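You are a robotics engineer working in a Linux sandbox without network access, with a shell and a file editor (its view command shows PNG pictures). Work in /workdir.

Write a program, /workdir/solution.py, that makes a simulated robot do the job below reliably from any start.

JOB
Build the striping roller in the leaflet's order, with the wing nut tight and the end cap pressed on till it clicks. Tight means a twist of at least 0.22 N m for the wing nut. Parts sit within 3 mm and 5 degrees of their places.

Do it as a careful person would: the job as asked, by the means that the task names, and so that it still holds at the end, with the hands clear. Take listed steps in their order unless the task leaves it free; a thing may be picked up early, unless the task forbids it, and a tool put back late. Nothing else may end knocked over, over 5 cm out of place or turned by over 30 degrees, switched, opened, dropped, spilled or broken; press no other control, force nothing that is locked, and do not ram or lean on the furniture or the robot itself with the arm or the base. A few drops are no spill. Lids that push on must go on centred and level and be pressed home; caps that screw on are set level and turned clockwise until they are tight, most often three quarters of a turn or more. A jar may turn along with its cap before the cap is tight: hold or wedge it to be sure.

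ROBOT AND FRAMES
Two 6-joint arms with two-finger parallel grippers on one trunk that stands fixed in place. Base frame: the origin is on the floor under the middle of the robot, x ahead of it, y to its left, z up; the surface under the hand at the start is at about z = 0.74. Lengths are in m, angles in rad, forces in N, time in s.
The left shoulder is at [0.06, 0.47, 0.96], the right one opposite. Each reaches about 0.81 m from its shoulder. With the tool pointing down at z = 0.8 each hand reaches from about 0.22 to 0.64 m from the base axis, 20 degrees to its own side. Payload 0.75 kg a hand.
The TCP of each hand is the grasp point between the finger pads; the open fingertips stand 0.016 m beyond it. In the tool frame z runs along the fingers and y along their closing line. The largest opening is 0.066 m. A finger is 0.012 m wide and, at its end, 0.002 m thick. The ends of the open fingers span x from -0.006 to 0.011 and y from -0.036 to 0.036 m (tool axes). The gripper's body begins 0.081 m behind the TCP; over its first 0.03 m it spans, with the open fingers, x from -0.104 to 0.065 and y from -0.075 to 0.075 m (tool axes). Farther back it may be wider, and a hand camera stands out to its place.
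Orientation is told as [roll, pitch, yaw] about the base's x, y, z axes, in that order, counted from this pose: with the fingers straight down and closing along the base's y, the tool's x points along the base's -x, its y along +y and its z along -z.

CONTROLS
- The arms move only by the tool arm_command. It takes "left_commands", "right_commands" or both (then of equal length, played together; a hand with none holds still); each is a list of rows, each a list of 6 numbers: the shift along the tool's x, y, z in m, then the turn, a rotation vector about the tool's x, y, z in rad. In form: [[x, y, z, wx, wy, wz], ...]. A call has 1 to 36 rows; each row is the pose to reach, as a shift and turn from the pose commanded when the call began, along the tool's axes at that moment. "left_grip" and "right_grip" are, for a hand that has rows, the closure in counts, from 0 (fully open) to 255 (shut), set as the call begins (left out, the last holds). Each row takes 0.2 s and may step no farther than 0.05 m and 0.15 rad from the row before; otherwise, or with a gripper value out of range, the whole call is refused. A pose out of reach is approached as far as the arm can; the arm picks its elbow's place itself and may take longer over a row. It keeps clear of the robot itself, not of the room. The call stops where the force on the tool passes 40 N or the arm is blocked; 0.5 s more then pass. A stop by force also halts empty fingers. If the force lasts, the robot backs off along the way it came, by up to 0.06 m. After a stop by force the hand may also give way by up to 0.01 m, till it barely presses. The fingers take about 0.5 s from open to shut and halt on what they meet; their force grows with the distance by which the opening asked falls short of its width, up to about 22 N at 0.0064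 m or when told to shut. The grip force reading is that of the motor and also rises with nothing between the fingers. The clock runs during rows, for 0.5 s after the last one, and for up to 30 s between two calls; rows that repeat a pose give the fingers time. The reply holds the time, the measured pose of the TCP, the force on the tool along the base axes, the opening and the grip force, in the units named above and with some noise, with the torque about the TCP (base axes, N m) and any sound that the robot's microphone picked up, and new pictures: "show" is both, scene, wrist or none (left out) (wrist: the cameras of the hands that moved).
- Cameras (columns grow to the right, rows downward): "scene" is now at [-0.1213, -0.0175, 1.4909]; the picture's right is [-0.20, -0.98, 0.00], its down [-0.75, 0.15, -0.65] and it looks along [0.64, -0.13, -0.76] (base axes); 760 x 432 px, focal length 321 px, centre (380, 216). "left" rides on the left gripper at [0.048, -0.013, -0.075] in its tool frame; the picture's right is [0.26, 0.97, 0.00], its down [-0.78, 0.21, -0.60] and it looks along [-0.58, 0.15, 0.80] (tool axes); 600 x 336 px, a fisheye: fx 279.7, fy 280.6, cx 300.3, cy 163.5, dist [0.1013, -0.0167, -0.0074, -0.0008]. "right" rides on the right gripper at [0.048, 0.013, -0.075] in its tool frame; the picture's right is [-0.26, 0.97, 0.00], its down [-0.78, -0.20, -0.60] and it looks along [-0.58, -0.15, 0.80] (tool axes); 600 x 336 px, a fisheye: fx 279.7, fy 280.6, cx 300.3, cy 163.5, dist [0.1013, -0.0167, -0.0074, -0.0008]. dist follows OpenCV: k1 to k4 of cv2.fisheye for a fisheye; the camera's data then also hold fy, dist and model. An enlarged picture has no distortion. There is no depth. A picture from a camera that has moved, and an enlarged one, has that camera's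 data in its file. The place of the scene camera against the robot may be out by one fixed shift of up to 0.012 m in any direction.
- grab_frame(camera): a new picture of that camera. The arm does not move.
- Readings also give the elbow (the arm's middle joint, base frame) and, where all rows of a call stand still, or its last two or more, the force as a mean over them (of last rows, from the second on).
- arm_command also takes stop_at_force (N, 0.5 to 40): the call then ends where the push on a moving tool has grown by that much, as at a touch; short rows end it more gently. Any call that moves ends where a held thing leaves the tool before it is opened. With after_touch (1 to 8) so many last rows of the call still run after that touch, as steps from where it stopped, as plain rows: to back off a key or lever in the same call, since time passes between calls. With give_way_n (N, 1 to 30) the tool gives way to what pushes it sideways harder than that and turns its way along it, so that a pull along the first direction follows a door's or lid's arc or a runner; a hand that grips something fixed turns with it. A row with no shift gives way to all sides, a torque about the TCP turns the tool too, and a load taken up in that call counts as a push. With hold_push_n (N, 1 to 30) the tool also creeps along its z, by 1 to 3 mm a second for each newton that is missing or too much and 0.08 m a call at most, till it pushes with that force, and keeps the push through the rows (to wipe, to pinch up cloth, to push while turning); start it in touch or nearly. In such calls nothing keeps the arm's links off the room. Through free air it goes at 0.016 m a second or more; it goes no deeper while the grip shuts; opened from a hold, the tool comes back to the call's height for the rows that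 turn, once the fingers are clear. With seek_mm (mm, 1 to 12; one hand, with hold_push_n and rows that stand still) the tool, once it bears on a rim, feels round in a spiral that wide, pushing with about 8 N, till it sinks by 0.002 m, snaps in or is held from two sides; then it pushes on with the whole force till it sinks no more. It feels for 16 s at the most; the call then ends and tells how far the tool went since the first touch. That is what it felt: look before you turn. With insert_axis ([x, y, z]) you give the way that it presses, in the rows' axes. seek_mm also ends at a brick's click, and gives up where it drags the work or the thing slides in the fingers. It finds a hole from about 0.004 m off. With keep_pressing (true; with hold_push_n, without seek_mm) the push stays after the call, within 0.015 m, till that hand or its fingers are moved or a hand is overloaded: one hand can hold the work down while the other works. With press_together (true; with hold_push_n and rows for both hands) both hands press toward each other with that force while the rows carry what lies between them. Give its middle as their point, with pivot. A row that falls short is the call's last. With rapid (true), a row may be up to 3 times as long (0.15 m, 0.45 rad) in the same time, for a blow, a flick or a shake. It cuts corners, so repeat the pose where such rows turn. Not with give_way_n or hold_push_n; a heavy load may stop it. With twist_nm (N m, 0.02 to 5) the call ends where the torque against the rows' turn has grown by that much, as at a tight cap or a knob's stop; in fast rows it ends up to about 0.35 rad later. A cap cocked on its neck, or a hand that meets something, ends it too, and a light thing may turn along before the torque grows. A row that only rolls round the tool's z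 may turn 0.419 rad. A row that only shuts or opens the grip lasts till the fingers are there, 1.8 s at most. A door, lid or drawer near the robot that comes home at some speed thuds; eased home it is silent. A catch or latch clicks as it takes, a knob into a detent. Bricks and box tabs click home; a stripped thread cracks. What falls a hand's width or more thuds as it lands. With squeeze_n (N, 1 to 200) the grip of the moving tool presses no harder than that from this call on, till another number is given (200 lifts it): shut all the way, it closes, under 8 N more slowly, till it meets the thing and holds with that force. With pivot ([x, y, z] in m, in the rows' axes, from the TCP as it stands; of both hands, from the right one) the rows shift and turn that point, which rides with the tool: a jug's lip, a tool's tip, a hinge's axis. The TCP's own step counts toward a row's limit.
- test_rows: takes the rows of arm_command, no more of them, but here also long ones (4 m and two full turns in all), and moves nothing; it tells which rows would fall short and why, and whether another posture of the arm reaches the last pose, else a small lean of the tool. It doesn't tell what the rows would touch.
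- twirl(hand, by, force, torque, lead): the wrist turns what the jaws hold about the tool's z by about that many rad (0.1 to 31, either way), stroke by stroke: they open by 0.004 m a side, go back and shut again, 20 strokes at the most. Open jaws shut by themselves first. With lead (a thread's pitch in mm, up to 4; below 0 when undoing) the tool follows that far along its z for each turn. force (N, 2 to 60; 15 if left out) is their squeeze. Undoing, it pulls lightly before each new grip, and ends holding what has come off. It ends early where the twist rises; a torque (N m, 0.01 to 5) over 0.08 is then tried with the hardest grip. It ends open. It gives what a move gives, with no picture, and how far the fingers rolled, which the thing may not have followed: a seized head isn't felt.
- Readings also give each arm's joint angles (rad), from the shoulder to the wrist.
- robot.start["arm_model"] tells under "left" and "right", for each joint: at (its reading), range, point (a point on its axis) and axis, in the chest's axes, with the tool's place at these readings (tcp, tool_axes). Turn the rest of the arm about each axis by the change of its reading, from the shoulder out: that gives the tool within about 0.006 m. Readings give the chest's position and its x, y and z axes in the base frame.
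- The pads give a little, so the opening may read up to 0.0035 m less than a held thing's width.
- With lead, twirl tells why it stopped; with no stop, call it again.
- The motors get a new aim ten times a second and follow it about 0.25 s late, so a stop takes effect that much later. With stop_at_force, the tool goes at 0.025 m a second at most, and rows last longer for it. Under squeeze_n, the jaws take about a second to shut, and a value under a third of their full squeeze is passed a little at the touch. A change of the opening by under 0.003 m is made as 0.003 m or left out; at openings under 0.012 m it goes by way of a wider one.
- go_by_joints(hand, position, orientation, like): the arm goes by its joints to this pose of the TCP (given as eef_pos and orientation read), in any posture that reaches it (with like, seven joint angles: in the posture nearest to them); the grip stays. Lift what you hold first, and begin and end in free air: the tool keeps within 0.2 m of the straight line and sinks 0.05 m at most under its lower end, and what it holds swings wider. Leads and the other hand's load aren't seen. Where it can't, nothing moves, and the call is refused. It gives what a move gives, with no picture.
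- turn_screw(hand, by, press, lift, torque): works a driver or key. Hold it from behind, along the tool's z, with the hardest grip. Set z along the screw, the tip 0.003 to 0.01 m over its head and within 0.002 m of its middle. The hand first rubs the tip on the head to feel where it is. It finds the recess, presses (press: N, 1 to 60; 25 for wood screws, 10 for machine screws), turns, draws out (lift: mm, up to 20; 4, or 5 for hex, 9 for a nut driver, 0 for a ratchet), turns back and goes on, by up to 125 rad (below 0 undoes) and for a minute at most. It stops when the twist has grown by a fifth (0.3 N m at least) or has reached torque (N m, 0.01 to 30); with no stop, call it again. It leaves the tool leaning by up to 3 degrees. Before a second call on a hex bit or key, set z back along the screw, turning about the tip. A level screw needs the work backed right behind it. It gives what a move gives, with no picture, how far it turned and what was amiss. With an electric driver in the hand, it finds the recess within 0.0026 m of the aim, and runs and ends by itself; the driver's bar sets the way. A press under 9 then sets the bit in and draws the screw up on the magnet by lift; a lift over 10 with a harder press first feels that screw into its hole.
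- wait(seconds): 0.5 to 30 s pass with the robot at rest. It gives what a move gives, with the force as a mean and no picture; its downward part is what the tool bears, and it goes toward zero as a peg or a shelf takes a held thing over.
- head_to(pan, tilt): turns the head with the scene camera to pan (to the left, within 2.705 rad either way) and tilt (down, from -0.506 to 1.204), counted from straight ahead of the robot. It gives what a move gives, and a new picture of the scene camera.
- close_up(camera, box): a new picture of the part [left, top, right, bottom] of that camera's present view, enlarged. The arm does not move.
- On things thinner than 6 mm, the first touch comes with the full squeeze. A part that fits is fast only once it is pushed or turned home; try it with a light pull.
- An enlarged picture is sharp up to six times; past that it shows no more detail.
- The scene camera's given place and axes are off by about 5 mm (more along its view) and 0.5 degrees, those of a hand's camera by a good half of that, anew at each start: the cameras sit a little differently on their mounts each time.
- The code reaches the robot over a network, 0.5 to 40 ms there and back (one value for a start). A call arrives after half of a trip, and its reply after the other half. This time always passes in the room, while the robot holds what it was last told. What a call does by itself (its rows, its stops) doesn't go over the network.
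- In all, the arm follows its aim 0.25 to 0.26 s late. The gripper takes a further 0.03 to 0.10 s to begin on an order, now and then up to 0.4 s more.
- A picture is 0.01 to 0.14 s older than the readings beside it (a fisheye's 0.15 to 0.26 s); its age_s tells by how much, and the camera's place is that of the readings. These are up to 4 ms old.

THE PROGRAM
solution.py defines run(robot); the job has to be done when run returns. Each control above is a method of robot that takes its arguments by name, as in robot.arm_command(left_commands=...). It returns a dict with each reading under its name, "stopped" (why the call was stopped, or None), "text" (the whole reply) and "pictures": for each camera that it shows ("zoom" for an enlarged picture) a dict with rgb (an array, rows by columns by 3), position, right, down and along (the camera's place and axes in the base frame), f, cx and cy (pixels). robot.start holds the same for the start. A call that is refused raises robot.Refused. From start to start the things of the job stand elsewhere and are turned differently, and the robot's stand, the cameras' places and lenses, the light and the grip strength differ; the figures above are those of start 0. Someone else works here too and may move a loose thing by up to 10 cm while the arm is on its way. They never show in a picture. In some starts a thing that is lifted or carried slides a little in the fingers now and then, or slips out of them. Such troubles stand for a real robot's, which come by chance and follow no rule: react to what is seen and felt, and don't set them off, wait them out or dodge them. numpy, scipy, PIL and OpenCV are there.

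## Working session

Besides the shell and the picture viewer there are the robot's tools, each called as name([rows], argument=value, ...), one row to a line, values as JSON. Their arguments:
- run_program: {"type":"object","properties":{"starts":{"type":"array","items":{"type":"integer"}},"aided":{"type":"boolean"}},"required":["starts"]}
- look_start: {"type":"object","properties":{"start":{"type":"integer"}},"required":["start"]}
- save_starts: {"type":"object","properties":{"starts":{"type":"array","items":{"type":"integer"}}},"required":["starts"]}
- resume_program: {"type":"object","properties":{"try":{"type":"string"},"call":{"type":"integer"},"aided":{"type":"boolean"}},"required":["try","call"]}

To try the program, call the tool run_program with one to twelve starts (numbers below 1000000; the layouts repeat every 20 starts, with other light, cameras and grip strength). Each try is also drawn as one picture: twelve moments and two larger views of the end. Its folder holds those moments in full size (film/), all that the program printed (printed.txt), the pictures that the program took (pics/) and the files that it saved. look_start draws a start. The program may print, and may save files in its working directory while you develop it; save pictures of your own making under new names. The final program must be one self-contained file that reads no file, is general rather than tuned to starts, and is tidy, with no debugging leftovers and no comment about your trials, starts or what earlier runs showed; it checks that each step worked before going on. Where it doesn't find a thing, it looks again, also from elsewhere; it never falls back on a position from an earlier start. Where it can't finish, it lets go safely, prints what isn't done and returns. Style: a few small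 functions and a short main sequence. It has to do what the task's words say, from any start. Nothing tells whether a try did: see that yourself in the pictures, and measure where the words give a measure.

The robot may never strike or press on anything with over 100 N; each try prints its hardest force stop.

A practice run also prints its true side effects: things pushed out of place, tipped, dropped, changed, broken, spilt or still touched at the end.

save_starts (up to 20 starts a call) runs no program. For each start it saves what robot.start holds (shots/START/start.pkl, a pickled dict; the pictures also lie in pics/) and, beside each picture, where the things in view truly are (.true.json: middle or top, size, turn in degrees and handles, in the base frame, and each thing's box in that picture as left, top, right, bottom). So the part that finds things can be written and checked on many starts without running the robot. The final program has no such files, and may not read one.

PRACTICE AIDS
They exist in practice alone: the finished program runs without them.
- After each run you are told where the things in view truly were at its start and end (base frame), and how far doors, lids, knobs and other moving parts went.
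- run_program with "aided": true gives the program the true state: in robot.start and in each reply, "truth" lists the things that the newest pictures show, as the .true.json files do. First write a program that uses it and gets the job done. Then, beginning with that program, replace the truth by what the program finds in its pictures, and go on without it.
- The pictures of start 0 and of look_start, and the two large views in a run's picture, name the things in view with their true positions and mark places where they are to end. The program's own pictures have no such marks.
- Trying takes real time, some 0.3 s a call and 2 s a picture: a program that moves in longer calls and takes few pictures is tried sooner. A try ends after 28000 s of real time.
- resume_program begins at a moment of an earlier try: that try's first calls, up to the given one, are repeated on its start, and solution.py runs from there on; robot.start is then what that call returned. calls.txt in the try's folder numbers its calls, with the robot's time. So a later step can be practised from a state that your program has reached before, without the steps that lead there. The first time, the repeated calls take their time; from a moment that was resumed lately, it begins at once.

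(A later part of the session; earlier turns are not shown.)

run_program(starts=[30,31,32,33,34,35,36,37,38,39,40,44], aided=true)

```text
start 30: the program ran to its end; ended at 1723 s after 1269 calls; force stops 0; side effects: none; picture: runs/041_start30/film.png
truly, at the start (base frame, m): end disc middle [0.541, 0.18, 0.756], turned -135.0 degrees; narrow foam ring middle [0.658, 0.191, 0.757], turned -135.0 degrees; short spacer middle [0.59, 0.23, 0.756], turned -135.0 degrees; narrow foam ring middle [0.714, 0.247, 0.757], turned -135.0 degrees; long spacer middle [0.336, -0.025, 0.76], turned -135.0 degrees; wide foam ring middle [0.318, -0.148, 0.765], turned -135.0 degrees; long spacer middle [0.29, -0.071, 0.76], turned -135.0 degrees; narrow foam ring middle [0.375, -0.092, 0.757], turned -135.0 degrees; short spacer middle [0.636, 0.276, 0.756], turned -135.0 degrees; narrow foam ring middle [0.689, 0.329, 0.757], turned -135.0 degrees; end disc middle [0.385, 0.025, 0.756], turned -135.0 degrees; wing nut middle [0.488, 0.127, 0.76], turned -135.0 degrees; end cap middle [0.431, 0.071, 0.76], turned -135.0 degrees; roller frame middle [0.541, -0.103, 0.84], turned -135.0 degrees; roller parts board middle [0.544, 0.021, 0.789], turned -135.0 degrees
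truly, at the end (base frame, m): end disc middle [0.605, -0.04, 0.896], turned -168.0 degrees; narrow foam ring middle [0.605, -0.04, 0.866], turned -176.0 degrees; short spacer middle [0.605, -0.04, 0.787], turned -166.0 degrees; narrow foam ring middle [0.605, -0.04, 0.886], turned 166.0 degrees; long spacer middle [0.605, -0.04, 0.811], turned -153.0 degrees; wide foam ring middle [0.605, -0.04, 0.832], turned -141.0 degrees; long spacer middle [0.605, -0.04, 0.853], turned 169.0 degrees; narrow foam ring middle [0.605, -0.04, 0.777], turned -136.0 degrees; short spacer middle [0.605, -0.04, 0.876], turned 169.0 degrees; narrow foam ring middle [0.605, -0.04, 0.797], turned 177.0 degrees; end disc middle [0.604, -0.039, 0.768], turned -162.0 degrees; wing nut middle [0.605, -0.04, 0.908], turned 46.0 degrees; end cap middle [0.605, -0.04, 0.926], turned -156.0 degrees; striped cloth middle [0.644, -0.595, 0.766], its own corners [[0.602, -0.541, 0.741], [0.556, -0.676, 0.741], [0.563, -0.645, 0.797], [0.777, -0.5, 0.741]], 18% lying open; roller frame middle [0.541, -0.103, 0.84], turned -135.0 degrees
The wing nut bears 0.40 N m.
The roller is built.

start 31: the program ran to its end; ended at 1622 s after 1151 calls; force stops 0; side effects: none; picture: runs/041_start31/film.png
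truly, at the start (base frame, m): end disc middle [0.541, 0.18, 0.756], turned -135.0 degrees; narrow foam ring middle [0.658, 0.191, 0.757], turned -135.0 degrees; short spacer middle [0.59, 0.23, 0.756], turned -135.0 degrees; narrow foam ring middle [0.714, 0.247, 0.757], turned -135.0 degrees; long spacer middle [0.336, -0.025, 0.76], turned -135.0 degrees; wide foam ring middle [0.318, -0.148, 0.765], turned -135.0 degrees; long spacer middle [0.29, -0.071, 0.76], turned -135.0 degrees; narrow foam ring middle [0.375, -0.092, 0.757], turned -135.0 degrees; short spacer middle [0.636, 0.276, 0.756], turned -135.0 degrees; narrow foam ring middle [0.689, 0.329, 0.757], turned -135.0 degrees; end disc middle [0.385, 0.025, 0.756], turned -135.0 degrees; wing nut middle [0.488, 0.127, 0.76], turned -135.0 degrees; end cap middle [0.431, 0.071, 0.76], turned -135.0 degrees; roller frame middle [0.541, -0.103, 0.84], turned -135.0 degrees; roller parts board middle [0.544, 0.021, 0.789], turned -135.0 degrees
truly, at the end (base frame, m): end disc middle [0.605, -0.039, 0.896], turned -168.0 degrees; narrow foam ring middle [0.605, -0.039, 0.866], turned 175.0 degrees; short spacer middle [0.605, -0.039, 0.787], turned -170.0 degrees; narrow foam ring middle [0.604, -0.039, 0.886], turned 162.0 degrees; long spacer middle [0.605, -0.039, 0.853], turned -165.0 degrees; wide foam ring middle [0.605, -0.039, 0.832], turned -112.0 degrees; long spacer middle [0.605, -0.039, 0.811], turned -134.0 degrees; narrow foam ring middle [0.605, -0.039, 0.797], turned -134.0 degrees; short spacer middle [0.605, -0.039, 0.876], turned 170.0 degrees; narrow foam ring middle [0.605, -0.039, 0.777], turned 155.0 degrees; end disc middle [0.605, -0.038, 0.768], turned -162.0 degrees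; wing nut middle [0.604, -0.039, 0.908], turned 27.0 degrees; end cap middle [0.737, -0.147, 0.748], turned 165.0 degrees; striped cloth middle [0.644, -0.595, 0.766], its own corners [[0.602, -0.541, 0.741], [0.556, -0.676, 0.741], [0.563, -0.645, 0.797], [0.777, -0.5, 0.741]], 18% lying open; roller frame middle [0.541, -0.103, 0.84], turned -135.0 degrees
The wing nut bears 0.42 N m.
Not done: end cap; the end cap did not click.

start 32: the program ran to its end; ended at 1889 s after 1348 calls; force stops 0; side effects: none; picture: runs/041_start32/film.png
truly, at the start (base frame, m): end disc middle [0.541, 0.18, 0.756], turned -135.0 degrees; narrow foam ring middle [0.658, 0.191, 0.757], turned -135.0 degrees; short spacer middle [0.59, 0.23, 0.756], turned -135.0 degrees; narrow foam ring middle [0.714, 0.247, 0.757], turned -135.0 degrees; long spacer middle [0.336, -0.025, 0.76], turned -135.0 degrees; wide foam ring middle [0.318, -0.148, 0.765], turned -135.0 degrees; long spacer middle [0.29, -0.071, 0.76], turned -135.0 degrees; narrow foam ring middle [0.375, -0.092, 0.757], turned -135.0 degrees; short spacer middle [0.636, 0.276, 0.756], turned -135.0 degrees; narrow foam ring middle [0.689, 0.329, 0.757], turned -135.0 degrees; end disc middle [0.385, 0.025, 0.756], turned -135.0 degrees; wing nut middle [0.488, 0.127, 0.76], turned -135.0 degrees; end cap middle [0.431, 0.071, 0.76], turned -135.0 degrees; roller frame middle [0.541, -0.103, 0.84], turned -135.0 degrees; roller parts board middle [0.544, 0.021, 0.789], turned -135.0 degrees
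truly, at the end (base frame, m): end disc middle [0.604, -0.038, 0.896], turned -170.0 degrees; narrow foam ring middle [0.604, -0.038, 0.866], turned 175.0 degrees; short spacer middle [0.605, -0.039, 0.787], turned 140.0 degrees; narrow foam ring middle [0.604, -0.038, 0.886], turned 161.0 degrees; long spacer middle [0.605, -0.039, 0.853], turned -150.0 degrees; wide foam ring middle [0.605, -0.039, 0.832], turned -139.0 degrees; long spacer middle [0.605, -0.039, 0.811], turned -130.0 degrees; narrow foam ring middle [0.605, -0.039, 0.777], turned -133.0 degrees; short spacer middle [0.604, -0.038, 0.876], turned 162.0 degrees; narrow foam ring middle [0.605, -0.039, 0.797], turned 170.0 degrees; end disc middle [0.605, -0.038, 0.768], turned -158.0 degrees; wing nut middle [0.604, -0.038, 0.908], turned 42.0 degrees; end cap middle [0.604, -0.038, 0.928], turned -165.0 degrees; striped cloth middle [0.644, -0.595, 0.766], its own corners [[0.602, -0.541, 0.741], [0.556, -0.676, 0.741], [0.563, -0.645, 0.797], [0.777, -0.5, 0.741]], 18% lying open; roller frame middle [0.541, -0.102, 0.84], turned -135.0 degrees
The wing nut bears 0.43 N m.
Not done: end cap; the end cap did not click.

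start 33: the program ran to its end; ended at 1177 s after 997 calls; force stops 0; side effects: none; picture: runs/041_start33/film.png
truly, at the start (base frame, m): end disc middle [0.541, 0.181, 0.756], turned -135.0 degrees; narrow foam ring middle [0.658, 0.191, 0.757], turned -135.0 degrees; short spacer middle [0.59, 0.23, 0.756], turned -135.0 degrees; narrow foam ring middle [0.714, 0.248, 0.757], turned -135.0 degrees; long spacer middle [0.336, -0.025, 0.76], turned -135.0 degrees; wide foam ring middle [0.318, -0.148, 0.765], turned -135.0 degrees; long spacer middle [0.29, -0.071, 0.76], turned -135.0 degrees; narrow foam ring middle [0.375, -0.092, 0.757], turned -135.0 degrees; short spacer middle [0.636, 0.276, 0.756], turned -135.0 degrees; narrow foam ring middle [0.689, 0.329, 0.757], turned -135.0 degrees; end disc middle [0.385, 0.025, 0.756], turned -135.0 degrees; wing nut middle [0.488, 0.127, 0.76], turned -135.0 degrees; end cap middle [0.431, 0.071, 0.76], turned -135.0 degrees; roller frame middle [0.541, -0.102, 0.84], turned -135.0 degrees; roller parts board middle [0.544, 0.021, 0.789], turned -135.0 degrees
truly, at the end (base frame, m): end disc middle [0.626, -0.007, 0.756], turned 128.0 degrees; narrow foam ring middle [0.591, -0.053, 0.878], turned -177.0 degrees; short spacer middle [0.596, -0.048, 0.8], turned -148.0 degrees; narrow foam ring middle [0.59, -0.054, 0.898], turned 168.0 degrees; long spacer middle [0.591, -0.052, 0.865], turned -178.0 degrees; wide foam ring middle [0.593, -0.051, 0.844], turned -152.0 degrees; long spacer middle [0.594, -0.049, 0.823], turned -164.0 degrees; narrow foam ring middle [0.597, -0.047, 0.79], turned -136.0 degrees; short spacer middle [0.59, -0.053, 0.888], turned 178.0 degrees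; narrow foam ring middle [0.595, -0.048, 0.809], turned 167.0 degrees; end disc middle [0.597, -0.047, 0.78], turned -161.0 degrees; wing nut middle [0.488, 0.127, 0.76], turned -135.0 degrees; end cap middle [0.431, 0.071, 0.76], turned -135.0 degrees; striped cloth middle [0.644, -0.595, 0.766], its own corners [[0.602, -0.541, 0.741], [0.556, -0.676, 0.741], [0.563, -0.645, 0.797], [0.777, -0.5, 0.741]], 18% lying open; roller frame middle [0.529, -0.115, 0.845], turned -135.0 degrees
Not done: end disc, wing nut, end cap; no end disc was seen within reach.

start 34: the program ran to its end; ended at 2018 s after 1729 calls; force stops 1, the hardest at 47 N; side effects: none; picture: runs/041_start34/film.png
truly, at the start (base frame, m): end disc middle [0.541, 0.181, 0.756], turned -135.0 degrees; narrow foam ring middle [0.658, 0.191, 0.757], turned -135.0 degrees; short spacer middle [0.59, 0.23, 0.756], turned -135.0 degrees; narrow foam ring middle [0.714, 0.248, 0.757], turned -135.0 degrees; long spacer middle [0.336, -0.025, 0.76], turned -135.0 degrees; wide foam ring middle [0.318, -0.148, 0.765], turned -135.0 degrees; long spacer middle [0.29, -0.071, 0.76], turned -135.0 degrees; narrow foam ring middle [0.375, -0.092, 0.757], turned -135.0 degrees; short spacer middle [0.636, 0.276, 0.756], turned -135.0 degrees; narrow foam ring middle [0.689, 0.329, 0.757], turned -135.0 degrees; end disc middle [0.385, 0.025, 0.756], turned -135.0 degrees; wing nut middle [0.488, 0.127, 0.76], turned -135.0 degrees; end cap middle [0.431, 0.071, 0.76], turned -135.0 degrees; roller frame middle [0.541, -0.102, 0.84], turned -135.0 degrees; roller parts board middle [0.544, 0.021, 0.789], turned -135.0 degrees
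truly, at the end (base frame, m): end disc middle [0.554, 0.189, 0.756], turned -135.0 degrees; narrow foam ring middle [0.618, -0.029, 0.797], turned -159.0 degrees; short spacer middle [0.618, -0.03, 0.787], turned 139.0 degrees; narrow foam ring middle [0.395, 0.016, 0.757], turned -169.0 degrees; long spacer middle [0.619, -0.03, 0.852], turned -150.0 degrees; wide foam ring middle [0.618, -0.029, 0.831], turned -149.0 degrees; long spacer middle [0.619, -0.03, 0.81], turned 133.0 degrees; narrow foam ring middle [0.5, -0.058, 0.757], turned -128.0 degrees; short spacer middle [0.648, 0.285, 0.756], turned -135.0 degrees; narrow foam ring middle [0.618, -0.029, 0.777], turned 173.0 degrees; end disc middle [0.619, -0.029, 0.768], turned -157.0 degrees; wing nut middle [0.501, 0.136, 0.76], turned -135.0 degrees; end cap middle [0.445, 0.079, 0.76], turned -135.0 degrees; striped cloth middle [0.644, -0.595, 0.766], its own corners [[0.602, -0.541, 0.741], [0.556, -0.676, 0.741], [0.563, -0.645, 0.797], [0.777, -0.5, 0.741]], 18% lying open; roller frame middle [0.556, -0.093, 0.84], turned -135.0 degrees
Not done: narrow ring, short spacer, narrow ring, end disc, wing nut, end cap; the narrow ring did not go onto the axle.

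start 35: the program ran to its end; ended at 1585 s after 1146 calls; force stops 0; side effects: none; picture: runs/041_start35/film.png
truly, at the start (base frame, m): end disc middle [0.541, 0.181, 0.756], turned -135.0 degrees; narrow foam ring middle [0.658, 0.191, 0.757], turned -135.0 degrees; short spacer middle [0.59, 0.23, 0.756], turned -135.0 degrees; narrow foam ring middle [0.714, 0.248, 0.757], turned -135.0 degrees; long spacer middle [0.336, -0.025, 0.76], turned -135.0 degrees; wide foam ring middle [0.318, -0.148, 0.765], turned -135.0 degrees; long spacer middle [0.29, -0.071, 0.76], turned -135.0 degrees; narrow foam ring middle [0.375, -0.092, 0.757], turned -135.0 degrees; short spacer middle [0.636, 0.276, 0.756], turned -135.0 degrees; narrow foam ring middle [0.689, 0.329, 0.757], turned -135.0 degrees; end disc middle [0.385, 0.025, 0.756], turned -135.0 degrees; wing nut middle [0.488, 0.127, 0.76], turned -135.0 degrees; end cap middle [0.431, 0.071, 0.76], turned -135.0 degrees; roller frame middle [0.541, -0.102, 0.84], turned -135.0 degrees; roller parts board middle [0.544, 0.021, 0.789], turned -135.0 degrees
truly, at the end (base frame, m): end disc middle [0.605, -0.039, 0.896], turned -167.0 degrees; narrow foam ring middle [0.605, -0.039, 0.866], turned 176.0 degrees; short spacer middle [0.605, -0.039, 0.787], turned -171.0 degrees; narrow foam ring middle [0.605, -0.039, 0.886], turned 164.0 degrees; long spacer middle [0.605, -0.039, 0.853], turned -162.0 degrees; wide foam ring middle [0.605, -0.039, 0.832], turned -155.0 degrees; long spacer middle [0.605, -0.039, 0.811], turned 167.0 degrees; narrow foam ring middle [0.605, -0.039, 0.797], turned -133.0 degrees; short spacer middle [0.605, -0.039, 0.876], turned 172.0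 degrees; narrow foam ring middle [0.605, -0.039, 0.777], turned 162.0 degrees; end disc middle [0.604, -0.039, 0.768], turned -160.0 degrees; wing nut middle [0.605, -0.039, 0.908], turned 32.0 degrees; end cap middle [0.605, -0.039, 0.926], turned -155.0 degrees; striped cloth middle [0.644, -0.595, 0.766], its own corners [[0.602, -0.541, 0.741], [0.556, -0.676, 0.741], [0.563, -0.645, 0.797], [0.777, -0.5, 0.741]], 18% lying open; roller frame middle [0.541, -0.103, 0.84], turned -135.0 degrees
The wing nut bears 0.40 N m.
The roller is built.

start 36: the program ran to its end; ended at 1763 s after 1300 calls; force stops 0; side effects: none; picture: runs/041_start36/film.png
truly, at the start (base frame, m): end disc middle [0.541, 0.181, 0.756], turned -135.0 degrees; narrow foam ring middle [0.658, 0.191, 0.757], turned -135.0 degrees; short spacer middle [0.59, 0.23, 0.756], turned -135.0 degrees; narrow foam ring middle [0.714, 0.248, 0.757], turned -135.0 degrees; long spacer middle [0.336, -0.025, 0.76], turned -135.0 degrees; wide foam ring middle [0.318, -0.148, 0.765], turned -135.0 degrees; long spacer middle [0.29, -0.071, 0.76], turned -135.0 degrees; narrow foam ring middle [0.375, -0.092, 0.757], turned -135.0 degrees; short spacer middle [0.636, 0.276, 0.756], turned -135.0 degrees; narrow foam ring middle [0.689, 0.329, 0.757], turned -135.0 degrees; end disc middle [0.385, 0.025, 0.756], turned -135.0 degrees; wing nut middle [0.488, 0.127, 0.76], turned -135.0 degrees; end cap middle [0.431, 0.071, 0.76], turned -135.0 degrees; roller frame middle [0.541, -0.102, 0.84], turned -135.0 degrees; roller parts board middle [0.544, 0.021, 0.789], turned -135.0 degrees
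truly, at the end (base frame, m): end disc middle [0.605, -0.039, 0.896], turned -165.0 degrees; narrow foam ring middle [0.605, -0.039, 0.866], turned -170.0 degrees; short spacer middle [0.604, -0.039, 0.787], turned 156.0 degrees; narrow foam ring middle [0.605, -0.039, 0.886], turned 164.0 degrees; long spacer middle [0.605, -0.039, 0.853], turned -152.0 degrees; wide foam ring middle [0.604, -0.039, 0.832], turned -145.0 degrees; long spacer middle [0.604, -0.039, 0.811], turned -174.0 degrees; narrow foam ring middle [0.604, -0.039, 0.777], turned -136.0 degrees; short spacer middle [0.604, -0.039, 0.876], turned 177.0 degrees; narrow foam ring middle [0.604, -0.039, 0.797], turned 171.0 degrees; end disc middle [0.604, -0.039, 0.768], turned -174.0 degrees; wing nut middle [0.605, -0.039, 0.908], turned 36.0 degrees; end cap middle [0.605, -0.039, 0.926], turned -152.0 degrees; striped cloth middle [0.644, -0.595, 0.766], its own corners [[0.602, -0.541, 0.741], [0.556, -0.676, 0.741], [0.563, -0.645, 0.797], [0.777, -0.5, 0.741]], 18% lying open; roller frame middle [0.541, -0.102, 0.84], turned -135.0 degrees
The wing nut bears 0.45 N m.
The roller is built.

start 37: the program ran to its end; ended at 1455 s after 1062 calls; force stops 0; side effects: none; picture: runs/041_start37/film.png
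truly, at the start (base frame, m): end disc middle [0.541, 0.181, 0.756], turned -135.0 degrees; narrow foam ring middle [0.658, 0.191, 0.757], turned -135.0 degrees; short spacer middle [0.59, 0.23, 0.756], turned -135.0 degrees; narrow foam ring middle [0.714, 0.248, 0.757], turned -135.0 degrees; long spacer middle [0.336, -0.025, 0.76], turned -135.0 degrees; wide foam ring middle [0.318, -0.148, 0.765], turned -135.0 degrees; long spacer middle [0.29, -0.071, 0.76], turned -135.0 degrees; narrow foam ring middle [0.375, -0.092, 0.757], turned -135.0 degrees; short spacer middle [0.636, 0.276, 0.756], turned -135.0 degrees; narrow foam ring middle [0.689, 0.329, 0.757], turned -135.0 degrees; end disc middle [0.385, 0.025, 0.756], turned -135.0 degrees; wing nut middle [0.488, 0.127, 0.76], turned -135.0 degrees; end cap middle [0.431, 0.071, 0.76], turned -135.0 degrees; roller frame middle [0.541, -0.102, 0.84], turned -135.0 degrees; roller parts board middle [0.544, 0.021, 0.789], turned -135.0 degrees
truly, at the end (base frame, m): end disc middle [0.605, -0.039, 0.896], turned -168.0 degrees; narrow foam ring middle [0.605, -0.04, 0.866], turned -171.0 degrees; short spacer middle [0.605, -0.04, 0.787], turned -180.0 degrees; narrow foam ring middle [0.605, -0.039, 0.886], turned 163.0 degrees; long spacer middle [0.605, -0.04, 0.853], turned -156.0 degrees; wide foam ring middle [0.605, -0.04, 0.832], turned -150.0 degrees; long spacer middle [0.605, -0.04, 0.811], turned -158.0 degrees; narrow foam ring middle [0.605, -0.04, 0.797], turned -138.0 degrees; short spacer middle [0.605, -0.04, 0.876], turned 177.0 degrees; narrow foam ring middle [0.604, -0.039, 0.777], turned 121.0 degrees; end disc middle [0.605, -0.039, 0.768], turned -178.0 degrees; wing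 nut middle [0.605, -0.039, 0.908], turned 42.0 degrees; end cap middle [0.605, -0.039, 0.926], turned -153.0 degrees; striped cloth middle [0.644, -0.595, 0.766], its own corners [[0.602, -0.541, 0.741], [0.556, -0.676, 0.741], [0.563, -0.645, 0.797], [0.777, -0.5, 0.741]], 18% lying open; roller frame middle [0.541, -0.103, 0.84], turned -135.0 degrees
The wing nut bears 0.43 N m.
The roller is built.

start 38: the program ran to its end; ended at 1741 s after 1280 calls; force stops 0; side effects: none; picture: runs/041_start38/film.png
truly, at the start (base frame, m): end disc middle [0.541, 0.181, 0.756], turned -135.0 degrees; narrow foam ring middle [0.658, 0.191, 0.757], turned -135.0 degrees; short spacer middle [0.59, 0.23, 0.756], turned -135.0 degrees; narrow foam ring middle [0.714, 0.248, 0.757], turned -135.0 degrees; long spacer middle [0.336, -0.025, 0.76], turned -135.0 degrees; wide foam ring middle [0.318, -0.148, 0.765], turned -135.0 degrees; long spacer middle [0.29, -0.071, 0.76], turned -135.0 degrees; narrow foam ring middle [0.375, -0.092, 0.757], turned -135.0 degrees; short spacer middle [0.636, 0.276, 0.756], turned -135.0 degrees; narrow foam ring middle [0.689, 0.329, 0.757], turned -135.0 degrees; end disc middle [0.385, 0.025, 0.756], turned -135.0 degrees; wing nut middle [0.488, 0.127, 0.76], turned -135.0 degrees; end cap middle [0.431, 0.071, 0.76], turned -135.0 degrees; roller frame middle [0.541, -0.102, 0.84], turned -135.0 degrees; roller parts board middle [0.544, 0.021, 0.789], turned -135.0 degrees
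truly, at the end (base frame, m): end disc middle [0.604, -0.038, 0.896], turned -166.0 degrees; narrow foam ring middle [0.604, -0.038, 0.866], turned -172.0 degrees; short spacer middle [0.605, -0.039, 0.787], turned -168.0 degrees; narrow foam ring middle [0.604, -0.038, 0.886], turned -175.0 degrees; long spacer middle [0.604, -0.039, 0.853], turned -153.0 degrees; wide foam ring middle [0.604, -0.039, 0.832], turned 173.0 degrees; long spacer middle [0.604, -0.039, 0.811], turned -163.0 degrees; narrow foam ring middle [0.605, -0.039, 0.797], turned -135.0 degrees; short spacer middle [0.604, -0.038, 0.876], turned -179.0 degrees; narrow foam ring middle [0.605, -0.038, 0.777], turned 164.0 degrees; end disc middle [0.605, -0.038, 0.768], turned -158.0 degrees; wing nut middle [0.604, -0.038, 0.908], turned 28.0 degrees; end cap middle [0.604, -0.038, 0.926], turned -154.0 degrees; striped cloth middle [0.644, -0.595, 0.766], its own corners [[0.602, -0.541, 0.741], [0.556, -0.676, 0.741], [0.563, -0.645, 0.797], [0.777, -0.5, 0.741]], 18% lying open; roller frame middle [0.541, -0.102, 0.84], turned -135.0 degrees
The wing nut bears 0.45 N m.
The roller is built.

start 39: the program ran to its end; ended at 1961 s after 1454 calls; force stops 0; side effects: none; picture: runs/041_start39/film.png
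truly, at the start (base frame, m): end disc middle [0.541, 0.181, 0.756], turned -135.0 degrees; narrow foam ring middle [0.658, 0.191, 0.757], turned -135.0 degrees; short spacer middle [0.59, 0.23, 0.756], turned -135.0 degrees; narrow foam ring middle [0.714, 0.248, 0.757], turned -135.0 degrees; long spacer middle [0.336, -0.025, 0.76], turned -135.0 degrees; wide foam ring middle [0.318, -0.148, 0.765], turned -135.0 degrees; long spacer middle [0.29, -0.071, 0.76], turned -135.0 degrees; narrow foam ring middle [0.375, -0.092, 0.757], turned -135.0 degrees; short spacer middle [0.636, 0.276, 0.756], turned -135.0 degrees; narrow foam ring middle [0.689, 0.329, 0.757], turned -135.0 degrees; end disc middle [0.385, 0.025, 0.756], turned -135.0 degrees; wing nut middle [0.488, 0.127, 0.76], turned -135.0 degrees; end cap middle [0.431, 0.071, 0.76], turned -135.0 degrees; roller frame middle [0.541, -0.102, 0.84], turned -135.0 degrees; roller parts board middle [0.544, 0.021, 0.789], turned -135.0 degrees
truly, at the end (base frame, m): end disc middle [0.604, -0.039, 0.896], turned -167.0 degrees; narrow foam ring middle [0.604, -0.039, 0.866], turned -177.0 degrees; short spacer middle [0.604, -0.039, 0.787], turned -164.0 degrees; narrow foam ring middle [0.604, -0.039, 0.886], turned 163.0 degrees; long spacer middle [0.605, -0.039, 0.811], turned 171.0 degrees; wide foam ring middle [0.604, -0.039, 0.832], turned -144.0 degrees; long spacer middle [0.604, -0.039, 0.853], turned -111.0 degrees; narrow foam ring middle [0.604, -0.039, 0.777], turned -124.0 degrees; short spacer middle [0.604, -0.039, 0.876], turned -179.0 degrees; narrow foam ring middle [0.604, -0.039, 0.797], turned 162.0 degrees; end disc middle [0.604, -0.039, 0.768], turned -154.0 degrees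; wing nut middle [0.604, -0.039, 0.908], turned 32.0 degrees; end cap middle [0.604, -0.039, 0.926], turned -150.0 degrees; striped cloth middle [0.644, -0.595, 0.766], its own corners [[0.602, -0.541, 0.741], [0.556, -0.676, 0.741], [0.563, -0.645, 0.797], [0.777, -0.5, 0.741]], 18% lying open; roller frame middle [0.541, -0.103, 0.84], turned -135.0 degrees
The wing nut bears 0.40 N m.
The roller is built.

start 40: the program ran to its end; ended at 1681 s after 1259 calls; force stops 0; side effects: none; picture: runs/041_start40/film.png
truly, at the start (base frame, m): end disc middle [0.541, 0.181, 0.756], turned -135.0 degrees; narrow foam ring middle [0.658, 0.191, 0.757], turned -135.0 degrees; short spacer middle [0.59, 0.23, 0.756], turned -135.0 degrees; narrow foam ring middle [0.714, 0.248, 0.757], turned -135.0 degrees; long spacer middle [0.336, -0.025, 0.76], turned -135.0 degrees; wide foam ring middle [0.318, -0.148, 0.765], turned -135.0 degrees; long spacer middle [0.29, -0.071, 0.76], turned -135.0 degrees; narrow foam ring middle [0.375, -0.092, 0.757], turned -135.0 degrees; short spacer middle [0.636, 0.276, 0.756], turned -135.0 degrees; narrow foam ring middle [0.689, 0.329, 0.757], turned -135.0 degrees; end disc middle [0.385, 0.025, 0.756], turned -135.0 degrees; wing nut middle [0.488, 0.127, 0.76], turned -135.0 degrees; end cap middle [0.431, 0.071, 0.76], turned -135.0 degrees; roller frame middle [0.541, -0.102, 0.84], turned -135.0 degrees; roller parts board middle [0.544, 0.021, 0.789], turned -135.0 degrees
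truly, at the end (base frame, m): end disc middle [0.605, -0.039, 0.896], turned 164.0 degrees; narrow foam ring middle [0.605, -0.039, 0.866], turned 165.0 degrees; short spacer middle [0.605, -0.039, 0.787], turned 149.0 degrees; narrow foam ring middle [0.605, -0.039, 0.886], turned 162.0 degrees; long spacer middle [0.605, -0.039, 0.853], turned 179.0 degrees; wide foam ring middle [0.605, -0.039, 0.832], turned 178.0 degrees; long spacer middle [0.605, -0.039, 0.811], turned 170.0 degrees; narrow foam ring middle [0.605, -0.039, 0.777], turned -136.0 degrees; short spacer middle [0.605, -0.039, 0.876], turned 165.0 degrees; narrow foam ring middle [0.604, -0.039, 0.797], turned 164.0 degrees; end disc middle [0.604, -0.038, 0.768], turned 179.0 degrees; wing nut middle [0.604, -0.038, 0.908], turned 37.0 degrees; end cap middle [0.604, -0.038, 0.926], turned -154.0 degrees; striped cloth middle [0.644, -0.595, 0.766], its own corners [[0.602, -0.541, 0.741], [0.556, -0.676, 0.741], [0.563, -0.645, 0.797], [0.777, -0.5, 0.741]], 18% lying open; roller frame middle [0.541, -0.102, 0.84], turned -135.0 degrees
The wing nut bears 0.42 N m.
The roller is built.

start 44: the program ran to its end; ended at 1334 s after 1105 calls; force stops 0; side effects: none; picture: runs/041_start44/film.png
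truly, at the start (base frame, m): end disc middle [0.541, 0.181, 0.756], turned -135.0 degrees; narrow foam ring middle [0.658, 0.191, 0.757], turned -135.0 degrees; short spacer middle [0.59, 0.23, 0.756], turned -135.0 degrees; narrow foam ring middle [0.714, 0.248, 0.757], turned -135.0 degrees; long spacer middle [0.336, -0.025, 0.76], turned -135.0 degrees; wide foam ring middle [0.318, -0.148, 0.765], turned -135.0 degrees; long spacer middle [0.29, -0.071, 0.76], turned -135.0 degrees; narrow foam ring middle [0.375, -0.092, 0.757], turned -135.0 degrees; short spacer middle [0.636, 0.276, 0.756], turned -135.0 degrees; narrow foam ring middle [0.689, 0.329, 0.757], turned -135.0 degrees; end disc middle [0.385, 0.025, 0.756], turned -135.0 degrees; wing nut middle [0.488, 0.127, 0.76], turned -135.0 degrees; end cap middle [0.431, 0.071, 0.76], turned -135.0 degrees; roller frame middle [0.541, -0.102, 0.84], turned -135.0 degrees; roller parts board middle [0.544, 0.021, 0.789], turned -135.0 degrees
truly, at the end (base frame, m): end disc middle [0.605, -0.039, 0.895], turned -165.0 degrees; narrow foam ring middle [0.605, -0.039, 0.866], turned -113.0 degrees; short spacer middle [0.605, -0.039, 0.787], turned -153.0 degrees; narrow foam ring middle [0.605, -0.039, 0.886], turned -176.0 degrees; long spacer middle [0.605, -0.039, 0.811], turned 171.0 degrees; wide foam ring middle [0.604, -0.039, 0.831], turned -131.0 degrees; long spacer middle [0.605, -0.04, 0.852], turned -102.0 degrees; narrow foam ring middle [0.605, -0.039, 0.797], turned -132.0 degrees; short spacer middle [0.605, -0.04, 0.876], turned -68.0 degrees; narrow foam ring middle [0.605, -0.039, 0.777], turned -170.0 degrees; end disc middle [0.605, -0.039, 0.768], turned -167.0 degrees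; wing nut middle [0.605, -0.04, 0.916], turned 75.0 degrees; end cap middle [0.431, 0.071, 0.76], turned -135.0 degrees; striped cloth middle [0.644, -0.595, 0.766], its own corners [[0.602, -0.541, 0.741], [0.556, -0.676, 0.741], [0.563, -0.645, 0.797], [0.777, -0.5, 0.741]], 18% lying open; roller frame middle [0.541, -0.103, 0.84], turned -135.0 degrees
Not done: wing nut, end cap; the wing nut is not seen on the axle.
```

```bash
cd /workdir; grep VARIANT runs/041_*/log.txt | sed 's/runs.041_//; s/.log.txt:VARIANT//' | tr '\n' ' '; echo; for r in runs/041_*; do grep -e HITCH -e '>>' $r/log.txt | grep -v "heard: snap" | cut -c1-170 | sed "s|^|${r#runs/041_start} |" | head -24; done
```

```text
start30 top True start31 top True start32 top True start33 top True start34 top True start35 top False start36 top False start37 top False start38 top False start39 top False start40 top False start44 top False 
30    >> 59 None ['heard: thud'] [-2.4, -2.1, 0.5] [0.06, -0.13, 0.01]
30    >> 318 None ['heard: thud'] [-0.3, 0.4, 1.7] [-0.01, -0.07, -0.02]
30    >> 364 None ['heard: thud'] [3.0, 1.9, 1.3] [-0.05, 0.15, -0.03]
30    >> 449 None ["right hand out of reach, approached as far as the arm can: row 2 (row 2: the arm would meet the robot's body; short by 0.005 m and 0.0 rad)"] [-1.3, -3.9
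30   #449 t565 pick HITCH a move fell short fits 143 [0.66, 0.8, 0.76]
31    >> 296 None ['heard: thud'] [1.8, 1.1, 0.0] [-0.01, 0.09, 0.02]
31    >> 1143 None ['heard: thud'] [-1.4, -0.5, -0.6] [0.01, 0.12, 0.0]
32    >> 193 None ['heard: thud'] [-1.3, -1.0, 1.7] [0.0, -0.06, 0.0]
32    >> 371 None ['heard: thud'] [-3.4, -3.0, -0.2] [0.05, -0.21, -0.01]
32    >> 990 stopped in row 15 (right hand): the held thing left the tool; the commanded pose is now the measured one ['stopped in row 15 (right hand): the held thing left t
32   #990 t1259 sweep HITCH stopped in row 15 (right hand): the held thing left the tool; the commanded pose is now the measured one fits 343 []
32   #990 t1259 stroke HITCH stopped in row 15 (right hand): the held thing left the tool; the commanded pose is now the measured one fits 343 []
32    >> 1025 stopped in row 15 (right hand): the held thing left the tool; the commanded pose is now the measured one ['stopped in row 15 (right hand): the held thing left 
32   #1025 t1335 sweep HITCH stopped in row 15 (right hand): the held thing left the tool; the commanded pose is now the measured one fits 387 []
32   #1025 t1335 stroke HITCH stopped in row 15 (right hand): the held thing left the tool; the commanded pose is now the measured one fits 387 []
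33    >> 186 None ["left hand out of reach, approached as far as the arm can: row 6 (row 6: the arm can't take that pose from this posture; short by 0.027 m and 0.035 rad)"]
33   #186 t229 put HITCH a move fell short fits 57 []
33    >> 363 None ['heard: thud'] [-1.0, -0.4, 2.3] [0.02, -0.03, 0.0]
33    >> 416 None ['heard: thud'] [1.0, 2.3, 1.8] [-0.07, 0.19, -0.02]
33   #864 t1035 check_load HITCH the end disc has slipped fits 274 [0.26, 0.34]
33   #864 t1035 gauge HITCH the end disc has slipped fits 273 [0.28, 0.26, 0.34]
33    >> 927 None ['heard: thud'] [-4.0, -3.2, 1.8] [0.16, -0.13, -0.03]
33   #943 t1129 choose HITCH no end disc was seen within reach fits 299 []
33   #953 t1137 choose HITCH no end disc was seen within reach fits 299 []
33   #963 t1146 choose HITCH no end disc was seen within reach fits 299 []
33   #973 t1154 choose HITCH no end disc was seen within reach fits 299 []
33   #983 t1163 choose HITCH no end disc was seen within reach fits 299 []
33   #993 t1172 choose HITCH no end disc was seen within reach fits 299 []
34    >> 61 None ['heard: thud'] [-1.0, -1.5, 2.0] [-0.08, 0.17, -0.03]
34   #102 t140 pick HITCH the narrow ring is no longer seen where it was fits 29 [0.81, 0.05, 0.17]
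34    >> 176 None ['heard: thud'] [-1.7, -1.4, 1.9] [0.04, -0.09, 0.04]
34    >> 332 None ['heard: thud'] [-4.0, -2.0, 1.3] [0.06, -0.13, -0.05]
34    >> 426 None ['heard: thud'] [-1.6, -2.2, 1.1] [0.06, -0.05, 0.01]
34    >> 504 stopped in row 2 (right hand): the force on the tool passed its limit at 47 N (the readings are from after the stop); the commanded pose is now the measured one
34   #504 t634 pick HITCH stopped in row 2 (right hand): the force on the tool passed its limit at 47 N (the readings are from after the stop); the commanded pose is now the
34    >> 505 None ['stops so far: 1, the hardest at 47 N'] [4.4, 2.5, -2.4] [0.06, -0.2, 0.06]
34    >> 506 None ['stops so far: 1, the hardest at 47 N'] [3.6, 2.7, -2.9] [0.07, -0.2, 0.04]
34    >> 507 None ['stops so far: 1, the hardest at 47 N'] [4.8, 5.2, -4.6] [0.16, -0.11, -0.05]
34    >> 508 None ['stops so far: 1, the hardest at 47 N'] [5.9, 4.5, -2.9] [-0.02, 0.13, -0.08]
34    >> 509 None ['stops so far: 1, the hardest at 47 N'] [-0.2, 0.5, -6.1] [0.11, -0.17, -0.01]
34    >> 510 None ['stops so far: 1, the hardest at 47 N'] [6.5, 1.0, -0.6] [0.06, -0.18, -0.06]
34    >> 512 None ['stops so far: 1, the hardest at 47 N'] [5.2, 0.6, -0.1] [0.07, -0.13, -0.03]
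34    >> 513 None ['stops so far: 1, the hardest at 47 N'] [4.2, 0.4, -0.5] [0.01, -0.14, -0.02]
34    >> 515 None ['stops so far: 1, the hardest at 47 N'] [4.1, 0.3, -1.3] [0.04, -0.09, -0.06]
34    >> 517 None ['stops so far: 1, the hardest at 47 N'] [4.3, 0.8, -1.8] [0.01, -0.12, -0.04]
34    >> 519 None ['stops so far: 1, the hardest at 47 N'] [3.1, 0.2, -0.1] [0.04, -0.11, 0.0]
34    >> 521 None ['stops so far: 1, the hardest at 47 N'] [3.9, -0.4, -0.5] [0.07, -0.04, 0.03]
34    >> 522 None ['stops so far: 1, the hardest at 47 N'] [2.8, 0.2, -1.0] [0.06, -0.05, 0.0]
34    >> 524 None ['stops so far: 1, the hardest at 47 N'] [2.5, -0.1, -1.1] [0.01, -0.06, 0.0]
34    >> 525 None ['stops so far: 1, the hardest at 47 N'] [3.3, -0.5, -1.4] [0.02, -0.04, -0.01]
34    >> 526 None ['stops so far: 1, the hardest at 47 N'] [1.9, 0.8, -1.0] [0.03, -0.04, -0.01]
34    >> 527 None ['stops so far: 1, the hardest at 47 N'] [2.5, -0.6, -1.8] [0.03, -0.06, -0.01]
35    >> 73 None ['heard: thud'] [2.6, 1.2, 2.3] [-0.08, 0.11, 0.03]
35    >> 273 None ['heard: thud'] [1.0, 0.0, 2.3] [-0.05, -0.03, 0.02]
35    >> 349 None ['heard: thud'] [0.6, -0.2, 2.7] [0.01, 0.15, -0.01]
35    >> 594 None ["left hand out of reach, approached as far as the arm can: row 3 (row 3: the arm can't take that pose from this posture; short by 0.025 m and 0.035 rad)"]
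35   #594 t714 pick HITCH a move fell short fits 190 [0.68]
35   #611 t733 first_look HITCH the short spacer was not found fits 191 [0.3, 0.41]
35   #611 t733 pick HITCH the short spacer was not found fits 191 [0.3, 0.41]
36    >> 70 None ['heard: thud'] [2.1, 0.4, 2.3] [-0.09, 0.21, -0.02]
36    >> 1135 stopped in row 8 (right hand): the held thing left the tool; the commanded pose is now the measured one ['stopped in row 8 (right hand): the held thing left th
36   #1135 t1556 sweep HITCH stopped in row 8 (right hand): the held thing left the tool; the commanded pose is now the measured one fits 502 []
36   #1135 t1556 stroke HITCH stopped in row 8 (right hand): the held thing left the tool; the commanded pose is now the measured one fits 502 []
37    >> 63 None ['heard: thud'] [1.9, 1.2, 1.9] [-0.14, 0.11, -0.01]
38    >> 245 None ['heard: thud'] [-6.1, -4.5, 0.6] [0.07, -0.18, -0.02]
38    >> 920 stopped in row 6 (right hand): the held thing left the tool; the commanded pose is now the measured one ['stopped in row 6 (right hand): the held thing left the
38   #920 t1132 pick HITCH stopped in row 6 (right hand): the held thing left the tool; the commanded pose is now the measured one fits 289 [0.71, 0.7, 0.72, 0.74, 0.74]
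39    >> 76 None ['heard: thud'] [-6.5, -5.0, -0.9] [0.01, -0.12, 0.0]
39   #116 t158 pick HITCH the narrow ring is no longer seen where it was fits 32 [0.75, 0.07, 0.2]
39    >> 210 None ['heard: thud'] [-5.3, -4.7, 0.9] [0.17, -0.11, -0.01]
39    >> 385 None ["right hand out of reach, approached as far as the arm can: row 1 (row 1: the arm would meet the robot's body; short by 0.008 m and 0.0 rad)"] [-1.4, -2.9
39   #385 t489 pick HITCH a move fell short fits 112 [0.64, 0.72, 0.72]
39    >> 428 None ["right hand out of reach, approached as far as the arm can: row 1 (row 1: the arm would meet the robot's body; short by 0.007 m and 0.0 rad)"] [-1.0, -3.2
39   #428 t546 pick HITCH a move fell short fits 120 [0.64, 0.6, 0.75]
39    >> 547 None ['heard: thud'] [2.2, 1.4, 2.2] [-0.15, 0.14, 0.0]
39    >> 563 None ["right hand out of reach, approached as far as the arm can: row 1 (row 1: the arm would meet the robot's body; short by 0.008 m and 0.0 rad)"] [-2.7, -3.0
39   #563 t704 pick HITCH a move fell short fits 166 [0.63, 0.71, 0.75]
40    >> 79 None ['heard: thud'] [3.5, 2.6, 1.4] [-0.12, 0.23, 0.02]
44    >> 78 None ['heard: thud'] [-2.0, -1.6, 1.7] [0.11, -0.02, 0.0]
44    >> 173 None ['heard: thud'] [0.9, 0.9, 2.0] [-0.07, 0.17, -0.02]
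44    >> 502 None ["right hand out of reach, approached as far as the arm can: row 1 (row 1: the arm would meet the robot's body; short by 0.006 m and 0.0 rad)"] [-2.6, -4.1
44   #502 t599 pick HITCH a move fell short fits 160 [0.64, 0.79]
44   #1047 t1252 see_nut HITCH the wing nut is not seen on the axle fits 319 [0.3, 0.23, 0.28, 0.28, 0.26, 0.35]
44   #1060 t1270 see_nut HITCH the wing nut is not seen on the axle fits 336 [0.33, 0.28, 0.28, 0.27, 0.32, 0.32]
44   #1073 t1288 see_nut HITCH the wing nut is not seen on the axle fits 353 [0.31, 0.26, 0.27, 0.33, 0.31, 0.36]
44   #1086 t1306 see_nut HITCH the wing nut is not seen on the axle fits 370 [0.33, 0.27, 0.24, 0.32, 0.29, 0.25]
44   #1099 t1324 see_nut HITCH the wing nut is not seen on the axle fits 387 [0.3, 0.27, 0.28, 0.25, 0.3, 0.26]
```

```bash
cd /workdir; for r in runs/041_*; do echo $r; awk '/POINT end cap/,0' $r/log.txt | grep -e push -e press -e snap | awk '/ press /{print "   " prev; print} / push /{prev2=prev; if ($0 !~ /\[0. 0. 0.\]/) prev=$0}' | cut -c1-170; done
```

```text
runs/041_start30
     #1265 t1712 push f580 [] [-0.  0.  0.] [ 0.6022 -0.0395  0.9701] [-11.5, -9.9, -2.0]
  #1265 t1712 press f580 [] 5.0 32 True ([0.605, -0.04, 0.926], 0, -156.0)
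runs/041_start31
     #1110 t1562 push f495 [] [-0. -0. -7.] [ 0.5972 -0.0386  0.9318] [-1.7, 1.5, 4.4]
  #1111 t1563 press f495 [] 5.0 32 False ([0.607, -0.041, 0.928], 2, -130.0)
     #1125 t1585 push f496 [] [-0. -0. -7.] [ 0.6109 -0.0532  0.9347] [0.4, -1.0, 4.0]
  #1126 t1586 press f496 [] 5.0 32 False ([0.603, -0.037, 0.929], 10, -155.0)
     #1140 t1604 push f497 [] [-0. -0. -7.] [ 0.5962 -0.0391  0.9309] [-1.7, 0.1, 3.9]
  #1141 t1606 press f497 [] 5.0 32 False ([0.607, -0.041, 0.928], 9, -122.0)
runs/041_start32
     #1304 t1824 push f579 [] [-0. -0. -7.] [ 0.6066 -0.0467  0.9329] [-1.0, -1.1, 1.7]
  #1305 t1826 press f579 [] 5.0 32 False ([0.603, -0.037, 0.928], 8, -169.0)
     #1323 t1852 push f580 [] [ -0.  -0. -12.] [ 0.6055 -0.049   0.9256] [2.2, 0.4, 5.9]
  #1324 t1853 press f580 [] 5.0 32 False ([0.603, -0.036, 0.929], 11, -152.0)
     #1337 t1871 push f581 [] [-0. -0. -7.] [ 0.6059 -0.0474  0.9297] [2.7, 0.2, 4.1]
  #1338 t1873 press f581 [] 5.0 32 False ([0.603, -0.036, 0.929], 10, -175.0)
runs/041_start33
runs/041_start34
runs/041_start35
     #1139 t1572 push f481 [] [-0.  0.  0.] [ 0.6024 -0.0386  0.9417] [-6.7, -5.6, 0.9]
  #1139 t1572 press f481 [] 4.6 25 True ([0.605, -0.039, 0.926], 0, -155.0)
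runs/041_start36
     #1294 t1751 push f567 [] [ 0. -0.  0.] [ 0.6089 -0.0507  0.9313] [-5.2, -4.7, 2.0]
  #1294 t1751 press f567 [] 5.1 25 True ([0.605, -0.039, 0.926], 1, -152.0)
runs/041_start37
     #1056 t1443 push f449 [] [ 0. -0.  0.] [ 0.6081 -0.0477  0.9322] [-5.1, -3.0, 0.8]
  #1056 t1443 press f449 [] 4.5 25 True ([0.605, -0.039, 0.926], 0, -153.0)
runs/041_start38
     #1274 t1730 push f522 [] [ 0. -0.  0.] [ 0.6075 -0.0461  0.9323] [-7.6, -6.9, 2.5]
  #1274 t1730 press f522 [] 4.8 25 True ([0.604, -0.038, 0.926], 1, -154.0)
runs/041_start39
     #1448 t1949 push f566 [] [-0.  0.  0.] [ 0.5975 -0.0315  0.9366] [-4.2, -4.7, 1.6]
  #1448 t1949 press f566 [] 5.0 25 True ([0.604, -0.039, 0.927], 1, -150.0)
runs/041_start40
     #1253 t1669 push f508 [] [ 0. -0.  0.] [ 0.6069 -0.0515  0.9355] [-9.7, -6.6, 0.8]
  #1253 t1669 press f508 [] 3.7 25 True ([0.604, -0.038, 0.926], 1, -154.0)
runs/041_start44
```

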